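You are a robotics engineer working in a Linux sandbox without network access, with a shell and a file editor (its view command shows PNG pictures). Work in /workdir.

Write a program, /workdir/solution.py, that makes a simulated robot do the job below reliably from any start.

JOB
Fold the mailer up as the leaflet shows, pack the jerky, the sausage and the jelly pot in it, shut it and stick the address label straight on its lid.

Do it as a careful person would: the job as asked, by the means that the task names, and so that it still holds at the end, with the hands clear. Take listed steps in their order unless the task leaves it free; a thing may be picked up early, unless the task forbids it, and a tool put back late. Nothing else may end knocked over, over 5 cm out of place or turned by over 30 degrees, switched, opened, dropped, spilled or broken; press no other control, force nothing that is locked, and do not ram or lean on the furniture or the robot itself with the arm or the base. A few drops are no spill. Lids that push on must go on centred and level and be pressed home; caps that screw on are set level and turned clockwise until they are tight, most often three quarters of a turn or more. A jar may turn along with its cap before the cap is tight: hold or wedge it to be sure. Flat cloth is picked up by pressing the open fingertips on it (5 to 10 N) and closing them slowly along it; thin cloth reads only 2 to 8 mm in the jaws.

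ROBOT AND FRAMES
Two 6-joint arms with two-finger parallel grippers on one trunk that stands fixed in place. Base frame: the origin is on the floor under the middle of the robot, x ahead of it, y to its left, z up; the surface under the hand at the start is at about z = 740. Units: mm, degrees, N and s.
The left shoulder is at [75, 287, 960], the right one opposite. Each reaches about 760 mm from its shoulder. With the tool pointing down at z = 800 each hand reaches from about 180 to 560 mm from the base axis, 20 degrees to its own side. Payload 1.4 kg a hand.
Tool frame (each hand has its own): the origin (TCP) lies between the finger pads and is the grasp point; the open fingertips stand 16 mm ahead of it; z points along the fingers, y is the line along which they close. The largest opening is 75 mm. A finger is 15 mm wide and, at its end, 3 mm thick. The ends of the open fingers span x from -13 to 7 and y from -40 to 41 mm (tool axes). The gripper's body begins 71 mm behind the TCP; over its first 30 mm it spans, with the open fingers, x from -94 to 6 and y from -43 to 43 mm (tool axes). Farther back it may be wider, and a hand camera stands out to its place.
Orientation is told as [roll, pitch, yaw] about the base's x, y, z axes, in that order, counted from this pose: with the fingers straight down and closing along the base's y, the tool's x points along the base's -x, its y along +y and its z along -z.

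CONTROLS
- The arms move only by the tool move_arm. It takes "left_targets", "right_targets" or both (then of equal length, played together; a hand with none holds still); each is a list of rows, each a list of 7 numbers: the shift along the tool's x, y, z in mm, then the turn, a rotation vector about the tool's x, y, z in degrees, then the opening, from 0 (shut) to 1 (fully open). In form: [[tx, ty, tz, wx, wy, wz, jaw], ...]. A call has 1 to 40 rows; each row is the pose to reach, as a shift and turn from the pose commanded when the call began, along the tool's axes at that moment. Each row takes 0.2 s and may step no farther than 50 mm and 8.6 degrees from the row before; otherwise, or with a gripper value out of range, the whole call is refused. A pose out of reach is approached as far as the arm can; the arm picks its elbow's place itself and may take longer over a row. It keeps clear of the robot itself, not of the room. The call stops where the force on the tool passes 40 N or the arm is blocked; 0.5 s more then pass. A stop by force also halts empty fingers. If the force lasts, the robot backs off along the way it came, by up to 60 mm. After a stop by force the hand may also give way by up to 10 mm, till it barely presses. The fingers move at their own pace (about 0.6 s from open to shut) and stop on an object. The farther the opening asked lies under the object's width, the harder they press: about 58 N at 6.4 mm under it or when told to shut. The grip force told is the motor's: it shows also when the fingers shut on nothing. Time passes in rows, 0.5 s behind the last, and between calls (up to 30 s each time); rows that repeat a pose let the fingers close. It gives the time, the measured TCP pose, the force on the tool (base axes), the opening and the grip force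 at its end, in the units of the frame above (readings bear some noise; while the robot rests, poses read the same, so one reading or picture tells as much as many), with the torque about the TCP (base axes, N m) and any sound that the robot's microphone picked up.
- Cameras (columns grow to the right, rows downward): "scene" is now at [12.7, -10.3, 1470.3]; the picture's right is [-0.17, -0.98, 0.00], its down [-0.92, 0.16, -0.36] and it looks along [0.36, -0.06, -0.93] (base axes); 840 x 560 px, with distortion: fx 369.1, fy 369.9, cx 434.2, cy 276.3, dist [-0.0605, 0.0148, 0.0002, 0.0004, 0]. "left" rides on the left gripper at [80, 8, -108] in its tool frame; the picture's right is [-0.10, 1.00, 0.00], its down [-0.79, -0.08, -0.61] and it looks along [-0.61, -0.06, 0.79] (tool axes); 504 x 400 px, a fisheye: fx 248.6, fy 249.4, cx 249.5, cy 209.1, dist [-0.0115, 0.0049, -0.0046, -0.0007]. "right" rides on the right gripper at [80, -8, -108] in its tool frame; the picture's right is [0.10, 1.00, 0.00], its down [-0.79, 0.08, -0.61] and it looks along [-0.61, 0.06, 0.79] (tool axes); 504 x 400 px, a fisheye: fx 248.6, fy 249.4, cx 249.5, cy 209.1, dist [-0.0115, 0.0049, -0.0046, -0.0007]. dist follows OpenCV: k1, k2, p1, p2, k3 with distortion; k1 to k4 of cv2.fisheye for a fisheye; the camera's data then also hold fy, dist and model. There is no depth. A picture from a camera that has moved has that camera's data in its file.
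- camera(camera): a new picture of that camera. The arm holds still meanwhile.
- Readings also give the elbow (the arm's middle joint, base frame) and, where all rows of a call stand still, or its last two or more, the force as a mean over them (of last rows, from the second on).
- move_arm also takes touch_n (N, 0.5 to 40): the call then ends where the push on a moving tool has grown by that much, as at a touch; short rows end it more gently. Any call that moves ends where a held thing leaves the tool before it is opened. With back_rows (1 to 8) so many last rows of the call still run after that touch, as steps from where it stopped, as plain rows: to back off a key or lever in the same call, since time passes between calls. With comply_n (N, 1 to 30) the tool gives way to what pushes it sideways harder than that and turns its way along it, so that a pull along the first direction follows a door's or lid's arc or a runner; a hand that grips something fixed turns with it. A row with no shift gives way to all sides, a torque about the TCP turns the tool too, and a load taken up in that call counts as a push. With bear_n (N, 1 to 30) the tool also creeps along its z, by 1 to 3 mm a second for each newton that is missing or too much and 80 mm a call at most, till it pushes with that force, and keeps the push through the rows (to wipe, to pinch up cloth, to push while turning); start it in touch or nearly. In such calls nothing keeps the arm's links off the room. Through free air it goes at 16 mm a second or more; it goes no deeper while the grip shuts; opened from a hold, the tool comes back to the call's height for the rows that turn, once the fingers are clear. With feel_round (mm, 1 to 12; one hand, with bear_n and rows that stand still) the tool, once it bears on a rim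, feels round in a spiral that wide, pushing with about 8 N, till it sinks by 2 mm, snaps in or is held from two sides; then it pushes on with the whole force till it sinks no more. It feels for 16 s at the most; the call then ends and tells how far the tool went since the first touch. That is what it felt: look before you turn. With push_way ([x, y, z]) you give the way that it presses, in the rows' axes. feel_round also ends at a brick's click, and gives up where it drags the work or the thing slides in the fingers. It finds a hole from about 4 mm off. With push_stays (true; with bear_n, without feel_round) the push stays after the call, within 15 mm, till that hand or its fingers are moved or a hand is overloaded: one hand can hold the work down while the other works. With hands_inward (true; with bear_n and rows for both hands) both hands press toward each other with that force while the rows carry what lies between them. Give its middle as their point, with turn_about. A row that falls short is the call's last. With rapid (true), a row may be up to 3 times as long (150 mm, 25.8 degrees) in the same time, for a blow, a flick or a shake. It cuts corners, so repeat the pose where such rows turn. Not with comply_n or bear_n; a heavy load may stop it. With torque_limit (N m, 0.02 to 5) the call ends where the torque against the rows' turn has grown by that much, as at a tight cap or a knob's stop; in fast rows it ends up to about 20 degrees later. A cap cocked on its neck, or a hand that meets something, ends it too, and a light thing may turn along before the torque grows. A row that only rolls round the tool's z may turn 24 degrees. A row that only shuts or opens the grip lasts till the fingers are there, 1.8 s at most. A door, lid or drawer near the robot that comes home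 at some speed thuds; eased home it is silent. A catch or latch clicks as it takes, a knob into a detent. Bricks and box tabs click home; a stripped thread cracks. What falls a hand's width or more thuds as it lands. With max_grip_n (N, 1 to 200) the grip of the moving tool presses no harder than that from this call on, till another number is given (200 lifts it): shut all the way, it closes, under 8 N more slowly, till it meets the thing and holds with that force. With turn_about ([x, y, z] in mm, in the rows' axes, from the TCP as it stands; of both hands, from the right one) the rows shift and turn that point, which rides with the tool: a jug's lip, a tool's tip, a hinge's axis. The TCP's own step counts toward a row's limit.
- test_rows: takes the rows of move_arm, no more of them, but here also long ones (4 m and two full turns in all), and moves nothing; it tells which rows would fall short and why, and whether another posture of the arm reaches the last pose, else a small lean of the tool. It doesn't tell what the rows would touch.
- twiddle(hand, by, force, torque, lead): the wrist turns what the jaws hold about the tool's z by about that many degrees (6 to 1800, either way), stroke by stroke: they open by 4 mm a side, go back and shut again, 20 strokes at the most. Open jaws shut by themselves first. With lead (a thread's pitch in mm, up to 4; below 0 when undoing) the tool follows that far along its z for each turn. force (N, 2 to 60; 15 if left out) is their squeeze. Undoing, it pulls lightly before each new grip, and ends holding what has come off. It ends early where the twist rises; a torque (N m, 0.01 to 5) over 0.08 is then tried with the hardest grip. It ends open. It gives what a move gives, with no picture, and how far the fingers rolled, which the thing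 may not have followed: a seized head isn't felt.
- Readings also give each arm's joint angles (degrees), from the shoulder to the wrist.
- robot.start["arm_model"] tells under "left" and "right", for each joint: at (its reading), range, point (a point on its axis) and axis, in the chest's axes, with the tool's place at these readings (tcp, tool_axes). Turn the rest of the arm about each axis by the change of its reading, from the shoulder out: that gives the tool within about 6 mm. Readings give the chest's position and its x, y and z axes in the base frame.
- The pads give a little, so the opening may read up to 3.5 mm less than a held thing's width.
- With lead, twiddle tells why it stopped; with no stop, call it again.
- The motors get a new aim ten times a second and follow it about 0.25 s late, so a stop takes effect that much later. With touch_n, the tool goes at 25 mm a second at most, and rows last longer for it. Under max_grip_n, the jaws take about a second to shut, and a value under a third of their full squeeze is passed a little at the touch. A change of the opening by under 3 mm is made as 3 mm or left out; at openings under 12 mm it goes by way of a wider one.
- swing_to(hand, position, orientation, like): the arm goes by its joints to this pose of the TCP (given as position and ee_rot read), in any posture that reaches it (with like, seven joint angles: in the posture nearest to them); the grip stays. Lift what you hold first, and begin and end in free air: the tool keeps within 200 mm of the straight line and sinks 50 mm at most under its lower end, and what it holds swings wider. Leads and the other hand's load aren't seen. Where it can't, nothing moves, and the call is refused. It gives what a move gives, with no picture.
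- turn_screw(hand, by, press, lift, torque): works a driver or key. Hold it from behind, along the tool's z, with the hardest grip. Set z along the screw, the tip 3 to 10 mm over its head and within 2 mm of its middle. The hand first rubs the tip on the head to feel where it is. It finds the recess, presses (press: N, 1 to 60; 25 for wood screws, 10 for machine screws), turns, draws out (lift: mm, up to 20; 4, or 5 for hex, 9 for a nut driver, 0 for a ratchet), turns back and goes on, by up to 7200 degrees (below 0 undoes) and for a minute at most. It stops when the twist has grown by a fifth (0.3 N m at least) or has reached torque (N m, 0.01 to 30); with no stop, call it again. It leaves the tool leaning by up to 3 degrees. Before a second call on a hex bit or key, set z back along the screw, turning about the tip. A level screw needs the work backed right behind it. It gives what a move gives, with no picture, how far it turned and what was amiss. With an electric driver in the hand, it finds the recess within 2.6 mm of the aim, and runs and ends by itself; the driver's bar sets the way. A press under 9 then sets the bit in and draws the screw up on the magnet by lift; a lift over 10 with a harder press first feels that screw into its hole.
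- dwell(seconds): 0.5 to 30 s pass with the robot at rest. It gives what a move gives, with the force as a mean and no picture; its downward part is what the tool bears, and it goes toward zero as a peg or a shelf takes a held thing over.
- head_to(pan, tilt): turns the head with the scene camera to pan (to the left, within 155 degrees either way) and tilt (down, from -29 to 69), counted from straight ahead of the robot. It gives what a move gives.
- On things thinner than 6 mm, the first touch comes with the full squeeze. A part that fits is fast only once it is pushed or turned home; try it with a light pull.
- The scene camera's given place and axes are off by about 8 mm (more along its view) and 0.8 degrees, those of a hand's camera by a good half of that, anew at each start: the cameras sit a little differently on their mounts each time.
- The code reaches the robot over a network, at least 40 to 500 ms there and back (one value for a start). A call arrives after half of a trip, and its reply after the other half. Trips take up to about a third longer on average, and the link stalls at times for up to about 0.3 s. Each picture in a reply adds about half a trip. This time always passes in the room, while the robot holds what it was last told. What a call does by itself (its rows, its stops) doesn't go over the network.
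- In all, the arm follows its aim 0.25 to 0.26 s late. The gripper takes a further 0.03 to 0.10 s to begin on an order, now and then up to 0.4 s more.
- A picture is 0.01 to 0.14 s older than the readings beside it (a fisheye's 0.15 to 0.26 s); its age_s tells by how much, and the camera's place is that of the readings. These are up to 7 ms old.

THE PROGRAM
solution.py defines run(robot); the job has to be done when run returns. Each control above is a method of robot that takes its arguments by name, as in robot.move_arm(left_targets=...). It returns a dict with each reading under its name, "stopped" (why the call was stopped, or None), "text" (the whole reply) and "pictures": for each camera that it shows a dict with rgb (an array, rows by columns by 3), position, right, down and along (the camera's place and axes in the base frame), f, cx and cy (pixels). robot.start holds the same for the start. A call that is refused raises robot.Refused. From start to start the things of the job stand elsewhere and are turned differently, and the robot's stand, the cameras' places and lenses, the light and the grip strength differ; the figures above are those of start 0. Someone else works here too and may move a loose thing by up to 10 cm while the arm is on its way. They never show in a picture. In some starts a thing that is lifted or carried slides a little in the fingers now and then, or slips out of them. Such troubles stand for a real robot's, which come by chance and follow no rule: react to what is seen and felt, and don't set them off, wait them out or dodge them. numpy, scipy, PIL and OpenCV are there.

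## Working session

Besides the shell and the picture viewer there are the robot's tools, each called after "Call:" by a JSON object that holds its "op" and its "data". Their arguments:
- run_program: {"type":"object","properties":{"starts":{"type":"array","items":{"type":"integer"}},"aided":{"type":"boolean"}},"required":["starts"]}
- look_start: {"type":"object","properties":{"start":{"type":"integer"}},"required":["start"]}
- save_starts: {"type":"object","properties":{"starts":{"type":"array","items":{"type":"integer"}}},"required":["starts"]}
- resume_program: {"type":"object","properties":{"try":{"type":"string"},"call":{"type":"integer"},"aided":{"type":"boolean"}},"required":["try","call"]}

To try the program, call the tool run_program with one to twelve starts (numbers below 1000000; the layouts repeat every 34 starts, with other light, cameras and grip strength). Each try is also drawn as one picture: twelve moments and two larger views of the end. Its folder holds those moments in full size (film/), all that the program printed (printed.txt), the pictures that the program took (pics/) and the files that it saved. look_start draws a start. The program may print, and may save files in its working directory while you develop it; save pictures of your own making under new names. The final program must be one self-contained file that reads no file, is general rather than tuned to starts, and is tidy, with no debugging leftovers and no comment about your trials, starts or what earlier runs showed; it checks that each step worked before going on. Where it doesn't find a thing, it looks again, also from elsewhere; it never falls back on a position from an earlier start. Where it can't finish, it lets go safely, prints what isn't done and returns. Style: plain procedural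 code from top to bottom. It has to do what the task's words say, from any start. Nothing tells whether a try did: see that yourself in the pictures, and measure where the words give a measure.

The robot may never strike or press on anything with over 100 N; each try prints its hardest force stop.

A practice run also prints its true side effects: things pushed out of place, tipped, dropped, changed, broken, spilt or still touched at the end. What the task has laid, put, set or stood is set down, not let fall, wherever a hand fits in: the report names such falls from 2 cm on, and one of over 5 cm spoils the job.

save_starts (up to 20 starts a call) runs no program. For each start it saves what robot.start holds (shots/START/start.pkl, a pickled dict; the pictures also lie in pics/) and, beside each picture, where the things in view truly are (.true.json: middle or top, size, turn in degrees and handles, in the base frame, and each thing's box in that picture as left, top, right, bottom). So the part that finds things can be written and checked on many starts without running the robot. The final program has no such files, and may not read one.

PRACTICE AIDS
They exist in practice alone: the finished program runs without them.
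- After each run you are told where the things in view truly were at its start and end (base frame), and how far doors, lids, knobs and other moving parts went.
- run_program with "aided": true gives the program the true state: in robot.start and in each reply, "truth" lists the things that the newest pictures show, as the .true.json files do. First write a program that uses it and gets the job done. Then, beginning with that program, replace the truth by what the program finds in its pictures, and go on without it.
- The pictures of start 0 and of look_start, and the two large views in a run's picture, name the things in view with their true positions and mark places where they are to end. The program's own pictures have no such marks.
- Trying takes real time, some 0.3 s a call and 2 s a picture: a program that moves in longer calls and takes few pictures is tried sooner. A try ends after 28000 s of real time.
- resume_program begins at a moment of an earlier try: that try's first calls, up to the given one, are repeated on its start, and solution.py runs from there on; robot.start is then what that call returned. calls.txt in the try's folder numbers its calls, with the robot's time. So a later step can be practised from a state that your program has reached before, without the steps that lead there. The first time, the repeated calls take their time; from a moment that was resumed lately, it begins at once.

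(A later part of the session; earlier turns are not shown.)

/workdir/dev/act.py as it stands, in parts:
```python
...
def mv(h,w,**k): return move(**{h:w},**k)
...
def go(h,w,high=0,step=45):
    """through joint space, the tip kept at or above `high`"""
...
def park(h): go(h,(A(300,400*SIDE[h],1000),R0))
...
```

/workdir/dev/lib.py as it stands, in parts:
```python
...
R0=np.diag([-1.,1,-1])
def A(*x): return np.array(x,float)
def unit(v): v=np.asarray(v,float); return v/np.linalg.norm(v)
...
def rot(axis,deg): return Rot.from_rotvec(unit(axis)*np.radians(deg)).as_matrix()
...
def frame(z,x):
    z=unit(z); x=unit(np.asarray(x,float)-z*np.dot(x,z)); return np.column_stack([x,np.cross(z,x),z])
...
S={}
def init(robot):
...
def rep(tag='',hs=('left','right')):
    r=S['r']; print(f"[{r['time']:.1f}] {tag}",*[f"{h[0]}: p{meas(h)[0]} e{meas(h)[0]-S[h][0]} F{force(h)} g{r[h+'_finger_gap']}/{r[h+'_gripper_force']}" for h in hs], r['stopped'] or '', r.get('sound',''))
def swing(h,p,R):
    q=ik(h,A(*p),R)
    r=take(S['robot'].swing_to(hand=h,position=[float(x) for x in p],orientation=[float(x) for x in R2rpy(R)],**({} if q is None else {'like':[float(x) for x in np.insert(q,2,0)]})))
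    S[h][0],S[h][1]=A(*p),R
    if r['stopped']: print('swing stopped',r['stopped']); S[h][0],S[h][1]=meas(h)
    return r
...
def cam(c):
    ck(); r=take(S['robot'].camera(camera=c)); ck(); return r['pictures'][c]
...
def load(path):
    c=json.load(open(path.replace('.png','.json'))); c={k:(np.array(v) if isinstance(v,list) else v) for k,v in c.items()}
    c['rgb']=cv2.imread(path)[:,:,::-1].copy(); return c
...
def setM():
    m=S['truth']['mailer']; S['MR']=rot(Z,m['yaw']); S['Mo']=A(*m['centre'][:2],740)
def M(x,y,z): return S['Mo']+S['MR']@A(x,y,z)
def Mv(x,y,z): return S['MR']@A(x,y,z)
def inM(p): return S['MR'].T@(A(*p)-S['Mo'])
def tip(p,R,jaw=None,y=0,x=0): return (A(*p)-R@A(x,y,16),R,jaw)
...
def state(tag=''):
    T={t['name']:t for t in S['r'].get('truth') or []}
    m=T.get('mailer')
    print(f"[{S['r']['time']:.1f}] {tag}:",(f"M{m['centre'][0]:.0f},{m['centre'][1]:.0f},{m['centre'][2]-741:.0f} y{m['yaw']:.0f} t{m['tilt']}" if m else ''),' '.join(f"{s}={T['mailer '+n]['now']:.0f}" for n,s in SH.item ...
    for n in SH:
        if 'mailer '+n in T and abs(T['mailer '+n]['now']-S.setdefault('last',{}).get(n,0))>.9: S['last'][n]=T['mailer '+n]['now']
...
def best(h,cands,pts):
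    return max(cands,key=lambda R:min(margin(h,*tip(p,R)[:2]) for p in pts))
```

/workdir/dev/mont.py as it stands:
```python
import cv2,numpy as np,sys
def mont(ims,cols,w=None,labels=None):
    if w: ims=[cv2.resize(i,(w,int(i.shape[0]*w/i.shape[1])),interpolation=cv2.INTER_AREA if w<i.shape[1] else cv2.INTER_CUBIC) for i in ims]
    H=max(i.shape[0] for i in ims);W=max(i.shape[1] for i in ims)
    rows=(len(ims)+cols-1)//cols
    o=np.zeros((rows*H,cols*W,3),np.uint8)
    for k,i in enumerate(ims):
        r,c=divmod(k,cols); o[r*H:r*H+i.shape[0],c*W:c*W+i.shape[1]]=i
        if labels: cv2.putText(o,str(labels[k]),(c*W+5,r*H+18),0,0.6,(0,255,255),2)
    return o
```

Call:
{"op": "resume_program", "data": {"try": "runs/055_start4", "call": 159, "aided": true}}

```text
start 4: the program ran to its end; ended at 481 s after 52 calls; force stops 0; side effects: none; picture: runs/056_start4/film.png
truly, at the start (base frame, mm): mailer middle [367.0, 103.0, 741.0], turned -165.0 degrees; jerky middle [301.0, 339.0, 750.0], turned 35.0 degrees; mailer inside top [368.0, 99.0, 743.0], turned -165.0 degrees; sausage middle [457.0, 437.0, 758.0], turned 39.0 degrees; jelly pot middle [333.0, 439.0, 759.0], turned 72.0 degrees; address label middle [386.0, -324.0, 815.0], turned -109.0 degrees; label feeder middle [425.0, -337.0, 777.0], turned -109.0 degrees; mailer front wall middle [343.0, 195.0, 741.0], turned to 0.0 degrees (shut 90.0, open 0.0); mailer left front ear middle [465.0, 226.0, 741.0], turned to -0.0 degrees (shut 90.0, open 0.0); mailer right front ear middle [223.0, 163.0, 741.0], turned to -0.0 degrees (shut 90.0, open 0.0); mailer tuck flap middle [438.0, -169.0, 741.0], turned to -0.0 degrees (shut 90.0, open 0.0); mailer right lid wing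 middle [304.0, -111.0, 741.0], turned to 0.0 degrees (shut 90.0, open 0.0); mailer left outer wall middle [499.0, 137.0, 741.0], turned to 0.0 degrees (shut 90.0, open 0.0); mailer right outer wall middle [236.0, 69.0, 741.0], turned to -0.0 degrees (shut 90.0, open 0.0); mailer left wall top middle [535.0, 146.0, 741.0], turned to 0.0 degrees (shut 90.0, open 0.0); mailer right wall top middle [200.0, 59.0, 741.0], turned to -0.0 degrees (shut 90.0, open 0.0)
truly, at the end (base frame, mm): mailer middle [373.0, -32.0, 741.0], turned -91.0 degrees; jerky middle [252.0, 334.0, 750.0], turned 39.0 degrees; mailer inside top [377.0, -32.0, 743.0], turned -91.0 degrees; sausage middle [457.0, 437.0, 758.0], turned 39.0 degrees; jelly pot middle [333.0, 439.0, 759.0], turned 72.0 degrees; address label middle [387.0, -324.0, 815.0], turned -109.0 degrees; label feeder middle [426.0, -338.0, 777.0], turned -109.0 degrees; mailer right lid wing middle [451.0, -145.0, 870.0], turned to 29.5 degrees (shut 90.0, open 0.0); mailer right wall top middle [372.0, -130.0, 811.0], turned to 89.9 degrees (shut 90.0, open 0.0); mailer right outer wall middle [372.0, -133.0, 776.0], turned to 89.6 degrees (shut 90.0, open 0.0); mailer right inner wall middle [372.0, -126.0, 777.0], turned to 89.5 degrees (shut 90.0, open 0.0); mailer left lid wing middle [465.0, 82.0, 864.0], turned to -0.0 degrees (shut 90.0, open 0.0); mailer left wall top middle [374.0, 65.0, 811.0], turned to 90.1 degrees (shut 90.0, open 0.0); mailer left front ear middle [340.0, 66.0, 774.0], turned to 89.6 degrees (shut 90.0, open 0.0); mailer left outer wall middle [374.0, 69.0, 776.0], turned to 89.6 degrees (shut 90.0, open 0.0); mailer left inner wall middle [374.0, 61.0, 777.0], turned to 89.3 degrees (shut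 90.0, open 0.0)
truly, parts that move: mailer front wall turns from 90 (shut) to 0 (open) degrees: 0 at the start, 0 to 90.8 on the way, 90.7 at the end; mailer left front ear turns from 90 (shut) to 0 (open) degrees: -0 at the start, -13.3 to 153.6 on the way, 89.6 at the end; mailer right front ear turns from 90 (shut) to 0 (open) degrees: -0 at the start, -0 to 89.6 on the way, 89.6 at the end; mailer tuck flap turns from 90 (shut) to 0 (open) degrees: -0 at the start, -1.3 to -0 on the way, -1.3 at the end; mailer right lid wing turns from 90 (shut) to 0 (open) degrees: 0 at the start, 0 to 29.9 on the way, 29.5 at the end; mailer left outer wall turns from 90 (shut) to 0 (open) degrees: 0 at the start, 0 to 90.4 on the way, 89.6 at the end; mailer right outer wall turns from 90 (shut) to 0 (open) degrees: -0 at the start, -0 to 89.6 on the way, 89.6 at the end; mailer left wall top turns from 90 (shut) to 0 (open) degrees: 0 at the start, 0 to 98.5 on the way, 90.1 at the end
checkpoint 407.7_1333_1007.pkl 407.8_1334_1007.pkl
engage [4.1 0. ] [ 6.2 -0.2] [ 6.8 -0.5] [ 6.9 -0.4] 10 -> [ 7.3 -0.4] {}
[427.5] primed [17.  17.1]: M370,-30,0 y-89 t0 F=91 B=88 lfe=91 rfe=90 Ro=90 Rt=90 Ri=90
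engage [ 1.9 -0.3] [ 5.  -0.5] [ 5.7 -0.4] [6.1 0.1] 7 -> [ 6.2 -0.6] {'left inner wall': 1.0, 'left wall top': 1.2, 'left outer wall': 0.3}
[440.1] 8 [11.1 21.1]: M370,-30,0 y-89 t0 Lo=8 Lt=5 Li=4
[442.0] 20 r=140 a=22 f=[1.4 2.2]: M370,-30,0 y-89 t0 Lo=16 Lt=8 Li=8
[444.4] 60 [-156.2   -8.8   98.1]: M370,-30,0 y-89 t0 B=87 rbe=90 Lo=55
[446.2] 90 [-100.4  -12.5  113.9]: M370,-30,0 y-89 t0 Lo=84 Lt=6 Li=6
shift -6.925713665594145
[448.4] open [-119.2   -0.7  100.4]: M370,-30,0 y-89 t0 Lo=88 Lt=6
[450.3] 135 [-91.3  -9.3  86.7]: M370,-30,0 y-89 t0 Lo=90 Lt=40 Li=13
[452.3] 185 [-84.7  -9.   57.1]: M370,-30,0 y-89 t0 lbe=90 Lo=90 Lt=98 Li=24
[455.4] 225 [-78.9  21.1  29.2]: M370,-30,0 y-89 t0 Li=53
[457.4] 250 [-81.3  24.7  24.2]: M370,-30,0 y-90 t0 lfe=90 Li=64
[457.4]  l: p[382.1  51.5 775.6] e[ -2.5 -10.1   3.4] F[-1.8 -1.2  4.1] g28.1/3.0  
   * stopped in row 5 (left hand) the held thing left the tool; the commanded pose is now the measured one
   stopped: stopped in row 5 (left hand): the held thing left the tool; the commanded pose is now the measured one
palm [89.2, 97.7, 64.1] None 90.7 28.1 3.1 [-80.3  26.   24.3] [-0.1  0.1  0.3]
squeezed [89.9, 71.0, 109.1] None 90.7 8.6 50.7 [-79.7  28.1  27. ] [ 0.4 -0.4 -1.3]
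pushed [89.9, 71.4, 108.7] 87.3 90.7 8.6 50.9 [-85.4  23.7  20. ] [  6.6   6.4 -21.9]
   * heard click, click
eased [89.5, 90.1, 89.3] 87.7 90.7 18.8 0.1 [-88.8  24.7  18.3] [  4.8   7.4 -19.7]
home [89.5, 90.1, 89.3] 88.0 90.7 18.8 0.1 [-88.4  23.5  16.2] [  4.7   6.1 -24.1]
[472.6] up: M373,-32,0 y-91 t0 Lt=90 Li=89
[481.0] : M373,-32,0 y-91 t0 rw=30
```

```bash
cd /workdir
tail -1 runs/056_start4/calls.txt; python3 - <<'E'
import json
T=json.load(open('/workdir/shots/4/pics/'+[f for f in __import__('os').listdir('/workdir/shots/4/pics') if 'scene.true' in f][0]))
for t in T:
    if 'mailer' not in t['name']: print(t)
E
cat >> dev/act.py <<'E'
def pick(name,z,grip=8,h='left'):
    t=S['truth'][name]; c=A(*t['centre'][:2],740); a=rot(Z,t['yaw'])@X
    cands=[frame(-Z,a*sg) for sg in(1,-1)] if name!='jelly pot' else [frame(-Z,unit(A(60,300,740)-c))]
    R=best(h,cands,[c+Z*z,c+Z*120])
    go(h,tip(c+Z*120,R,1)); cam(h); mv(h,[tip(c+Z*40,R),tip(c+Z*z,R)],step=20)
    mv(h,(None,None,0),max_grip_n=grip); rep('grip '+name,[h]); cam(h)
    mv(h,tip(c+Z*130,R),step=20); rep('lifted',[h])
def place(x,y,z,w,h='left'):
    R=frame(-Z,Mv(-1,0,0))
    go(h,tip(M(x,y,130),R),high=870); cam(h); mv(h,[tip(M(x,y,z+25),R),tip(M(x,y,z),R)],step=10); rep('down',[h]); state()
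    mv(h,(None,None,(w+9)/75)); rep('open',[h]); return R
def pack():
    h='left'
    pick('sausage',9); R=place(0,12,12,38); mv(h,tip(M(0,22,20),R),step=5); mv(h,tip(M(0,12,130),R),step=15); cam('scene'); print(S['truth']['sausage'])
    pick('jerky',5); R=place(0,-8,8,52); mv(h,tip(M(0,-5,130),R),step=15); cam('scene'); print(S['truth']['jerky'])
    pick('jelly pot',12); R=place(0,-10,35,46); mv(h,tip(M(0,-5,130),R),step=15); park(h); cam('scene')
    for n in('sausage','jerky','jelly pot'): print(n,inM(S['truth'][n]['centre']),S['truth'][n])
E
cat > solution.py <<'E'
import sys; sys.path.insert(0,'/workdir/dev')
from act import *
def run(robot):
    init(robot); S['tolerant']=1
    for h in('left','right'): swing(h,A(300,400*SIDE[h],1000),R0)
    cam('scene'); setM(); pack()
E
```

```text
211 481.1 s cameraTraceback (most recent call last):
  File "<stdin>", line 4, in <module>
TypeError: string indices must be integers, not 'str'
```

Call:
{"op": "resume_program", "data": {"try": "runs/056_start4", "call": 211, "aided": true}}

```text
start 4: the program ran to its end; ended at 566 s after 41 calls; force stops 0; side effects: parcel box is still touched; picture: runs/057_start4/film.png
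truly, at the start (base frame, mm): mailer middle [367.0, 103.0, 741.0], turned -165.0 degrees; jerky middle [301.0, 339.0, 750.0], turned 35.0 degrees; mailer inside top [368.0, 99.0, 743.0], turned -165.0 degrees; sausage middle [457.0, 437.0, 758.0], turned 39.0 degrees; jelly pot middle [333.0, 439.0, 759.0], turned 72.0 degrees; address label middle [386.0, -324.0, 815.0], turned -109.0 degrees; label feeder middle [425.0, -337.0, 777.0], turned -109.0 degrees; mailer front wall middle [343.0, 195.0, 741.0], turned to 0.0 degrees (shut 90.0, open 0.0); mailer left front ear middle [465.0, 226.0, 741.0], turned to -0.0 degrees (shut 90.0, open 0.0); mailer right front ear middle [223.0, 163.0, 741.0], turned to -0.0 degrees (shut 90.0, open 0.0); mailer tuck flap middle [438.0, -169.0, 741.0], turned to -0.0 degrees (shut 90.0, open 0.0); mailer right lid wing middle [304.0, -111.0, 741.0], turned to 0.0 degrees (shut 90.0, open 0.0); mailer left outer wall middle [499.0, 137.0, 741.0], turned to 0.0 degrees (shut 90.0, open 0.0); mailer right outer wall middle [236.0, 69.0, 741.0], turned to -0.0 degrees (shut 90.0, open 0.0); mailer left wall top middle [535.0, 146.0, 741.0], turned to 0.0 degrees (shut 90.0, open 0.0); mailer right wall top middle [200.0, 59.0, 741.0], turned to -0.0 degrees (shut 90.0, open 0.0)
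truly, at the end (base frame, mm): mailer middle [221.0, -211.0, 780.0], turned -97.0 degrees; jerky middle [346.0, -25.0, 766.0], turned -91.0 degrees; mailer inside top [225.0, -212.0, 779.0], turned -97.0 degrees; sausage middle [384.0, -30.0, 758.0], turned -89.0 degrees; jelly pot middle [438.0, -28.0, 759.0], turned -147.0 degrees; address label middle [387.0, -324.0, 815.0], turned -109.0 degrees; mailer right lid wing middle [346.0, -340.0, 831.0], turned to 29.4 degrees (shut 90.0, open 0.0); mailer right wall top middle [252.0, -314.0, 833.0], turned to 89.6 degrees (shut 90.0, open 0.0); mailer right front ear middle [203.0, -308.0, 827.0], turned to 89.6 degrees (shut 90.0, open 0.0); mailer right outer wall middle [230.0, -314.0, 807.0], turned to 89.6 degrees (shut 90.0, open 0.0); mailer right inner wall middle [231.0, -307.0, 807.0], turned to 89.8 degrees (shut 90.0, open 0.0); mailer lid middle [365.0, -230.0, 819.0], turned to -26.8 degrees (shut 90.0, open 0.0); mailer tuck flap middle [447.0, -240.0, 856.0], turned to -1.2 degrees (shut 90.0, open 0.0); label feeder middle [426.0, -338.0, 777.0], turned -109.0 degrees; mailer front wall middle [195.0, -208.0, 845.0], turned to 90.6 degrees (shut 90.0, open 0.0); mailer back wall middle [290.0, -220.0, 768.0], turned to 90.4 degrees (shut 90.0, open 0.0)
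truly, parts that move: mailer front wall turns from 90 (shut) to 0 (open) degrees: 0 at the start, 0 to 90.7 on the way, 90.6 at the end; mailer left front ear turns from 90 (shut) to 0 (open) degrees: -0 at the start, -0 to 91.1 on the way, 89.6 at the end; mailer right front ear turns from 90 (shut) to 0 (open) degrees: -0 at the start, -0 to 89.6 on the way, 89.6 at the end; mailer tuck flap turns from 90 (shut) to 0 (open) degrees: -0 at the start, -1.2 to -0 on the way, -1.2 at the end; mailer right lid wing turns from 90 (shut) to 0 (open) degrees: 0 at the start, 0 to 29.5 on the way, 29.4 at the end; mailer left outer wall turns from 90 (shut) to 0 (open) degrees: 0 at the start, 0 to 90.4 on the way, 89.6 at the end; mailer right outer wall turns from 90 (shut) to 0 (open) degrees: -0 at the start, -0 to 89.6 on the way, 89.6 at the end; mailer left wall top turns from 90 (shut) to 0 (open) degrees: 0 at the start, 0 to 98.5 on the way, 90 at the end
checkpoint 481.0_1699_899.pkl 481.1_1699_898.pkl
[490.9] grip sausage l: p[456.2 436.4 766.1] e[-0.8 -0.6  1.1] F[-1.  -0.7 -0.4] g35.6/7.1  
[493.1] lifted l: p[456.6 436.1 877.3] e[-0.4 -0.9 -8.7] F[-4.3 -1.9 -3. ] g35.6/7.3  
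[502.2] down l: p[389.6 -37.1 787.7] e[ 4.6 -4.9 19.7] F[ 1.7 -1.8  4.9] g36.3/11.1  
[502.2] : M233,-216,39 y-92 t38 lid=-18 lw=-7 rw=29
[503.2] open l: p[386.9 -34.6 780.1] e[ 1.9 -2.4 12.1] F[1.  0.2 3. ] g47.2/0.0  
{'name': 'sausage', 'centre': [384.0, -30.0, 758.0], 'size': [140.0, 38.0, 36.0], 'yaw': -89.0, 'tilt': 36, 'foot_top_z': [732.0, 784.0]}
[518.6] grip jerky l: p[252.7 335.1 761.4] e[0.7 1.1 0.4] F[ 0.  -0.2  0.3] g52.1/4.7  
[520.8] lifted l: p[250.7 333.8 884. ] e[-1.3 -0.2 -2. ] F[-0.9 -0.1 -3. ] g52.1/5.5  
[531.3] down l: p[365.9 -34.8 794. ] e[ 0.9 -2.9 30. ] F[-3.3  2.2 10.2] g53.5/10.5  
[531.3] : M220,-211,40 y-97 t40 B=90 lid=-26 lw=-3
[533.1] open l: p[365.5 -34.2 796.8] e[ 0.5 -2.3 32.8] F[ 0.  -0.2  0. ] g60.7/0.1  
{'name': 'jerky', 'centre': [346.0, -25.0, 766.0], 'size': [100.0, 52.0, 20.0], 'yaw': -91.0, 'tilt': 90, 'foot_top_z': [740.0, 792.0]}
[546.8] grip jelly pot l: p[333.5 438.6 768.3] e[ 0.5 -0.4  0.3] F[-0.4 -1.   0.2] g45.5/8.1  
[548.8] lifted l: p[332.3 438.1 881.7] e[-0.7 -0.9 -4.3] F[-0.2 -0.6 -3. ] g45.5/7.8  
[558.0] down l: p[364.5 -34.  814.2] e[ 1.5 -2.2 23.2] F[-0.6 -1.1  6.7] g45.2/6.7  
[558.0] : M221,-211,39 y-97 t39 
[559.5] open l: p[364.4 -33.9 815.1] e[ 1.4 -2.1 24.1] F[ 2.8 -3.4 -0.7] g55.4/0.1  
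sausage [-2.2 11.  18. ] {'name': 'sausage', 'centre': [384.0, -30.0, 758.0], 'size': [140.0, 38.0, 36.0], 'yaw': -89.0, 'tilt': 36, 'foot_top_z': [732.0, 784.0]}
jerky [ -6.5 -27.1  26. ] {'name': 'jerky', 'centre': [346.0, -25.0, 766.0], 'size': [100.0, 52.0, 20.0], 'yaw': -91.0, 'tilt': 90, 'foot_top_z': [740.0, 792.0]}
jelly pot [-5.1 64.9 19. ] {'name': 'jelly pot', 'centre': [438.0, -28.0, 759.0], 'size': [46.0, 46.0, 38.0], 'yaw': -147.0, 'tilt': 180, 'foot_top_z': [740.0, 778.0]}
```

```bash
cd /workdir && python3 dev/v.py -n 12 -k 4 -w 450 --crop 290,130,640,380
```

```text
/workdir/runs/057_start4 255s 258s 260l 263l 266l 271s 273l 276l 279l 284s 286l 289l 292l 298s
```

View /workdir/dev/a.png

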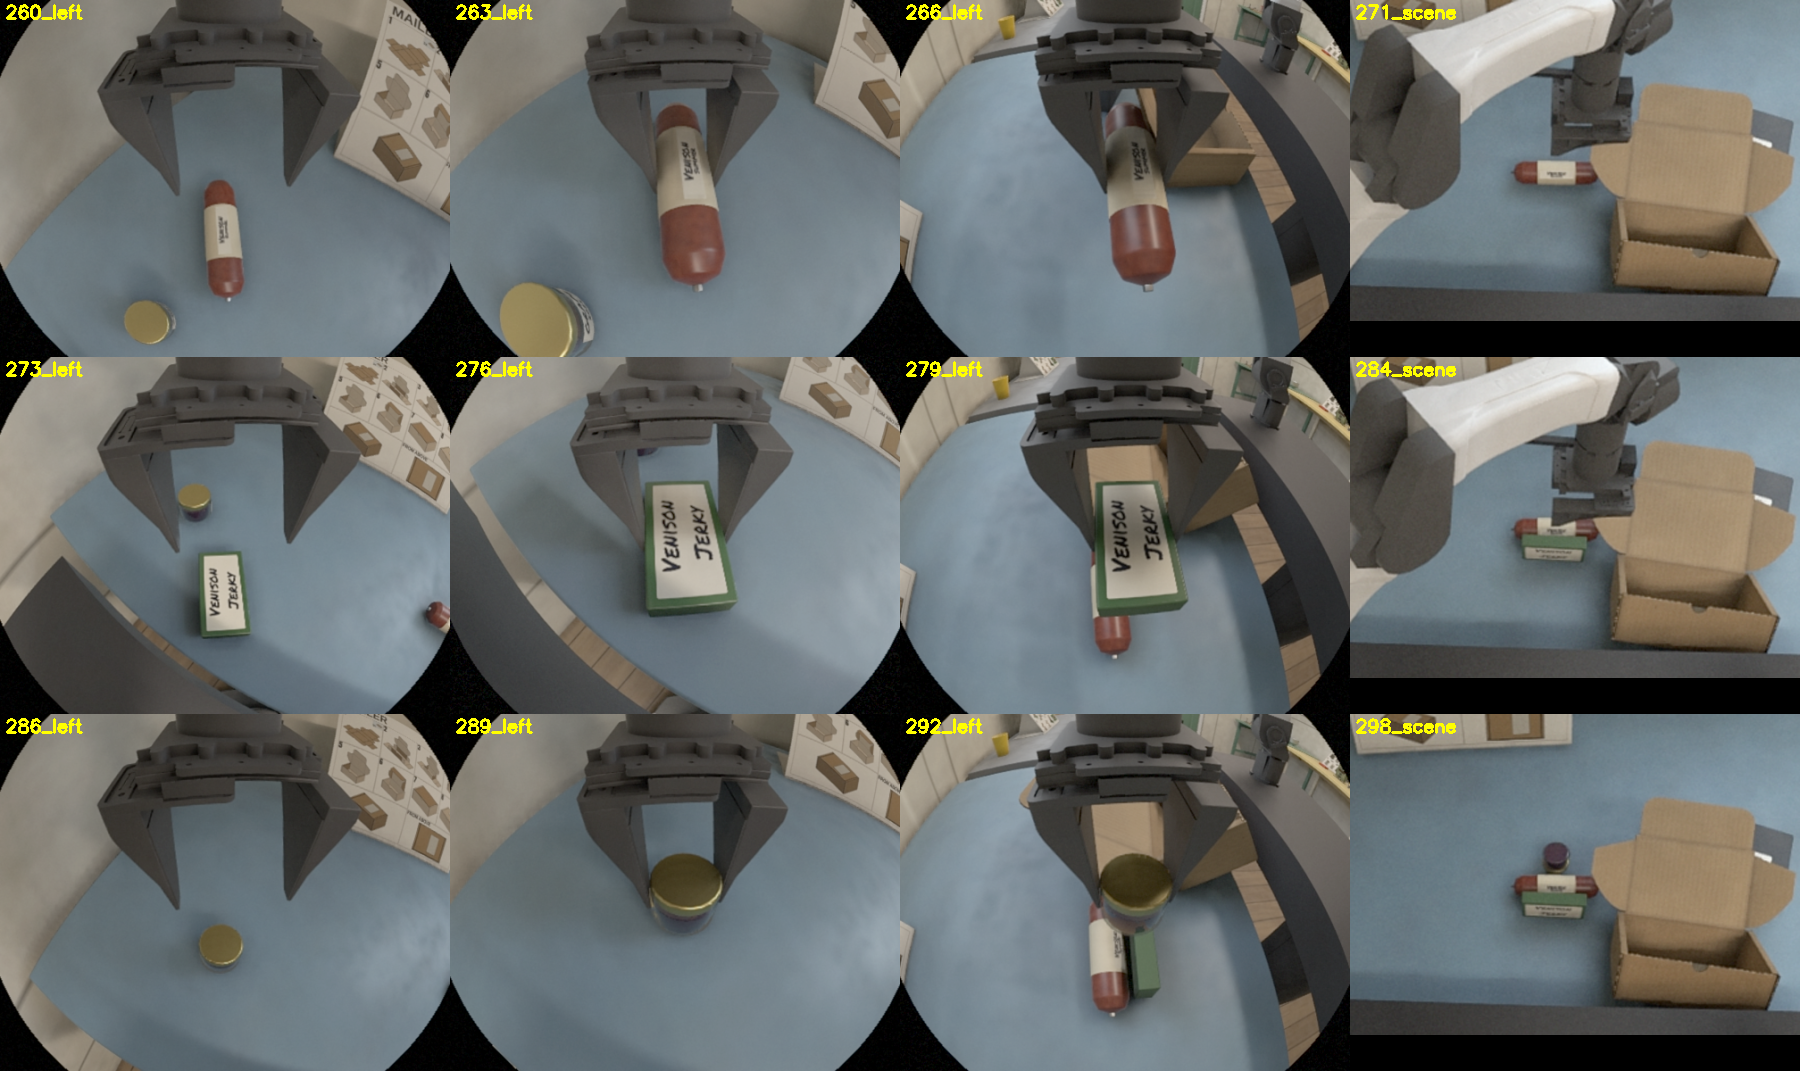

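```bash
cd /workdir; wc -l dev/*.py solution.py
```

```text
  173 dev/act.py
   16 dev/geo.py
   20 dev/kin.py
   21 dev/lay.py
  184 dev/lib.py
   10 dev/mont.py
   30 dev/peel.py
   11 dev/rect.py
   17 dev/t1.py
   13 dev/t2.py
    9 dev/t3.py
   19 dev/v.py
    6 solution.py
  529 total
```

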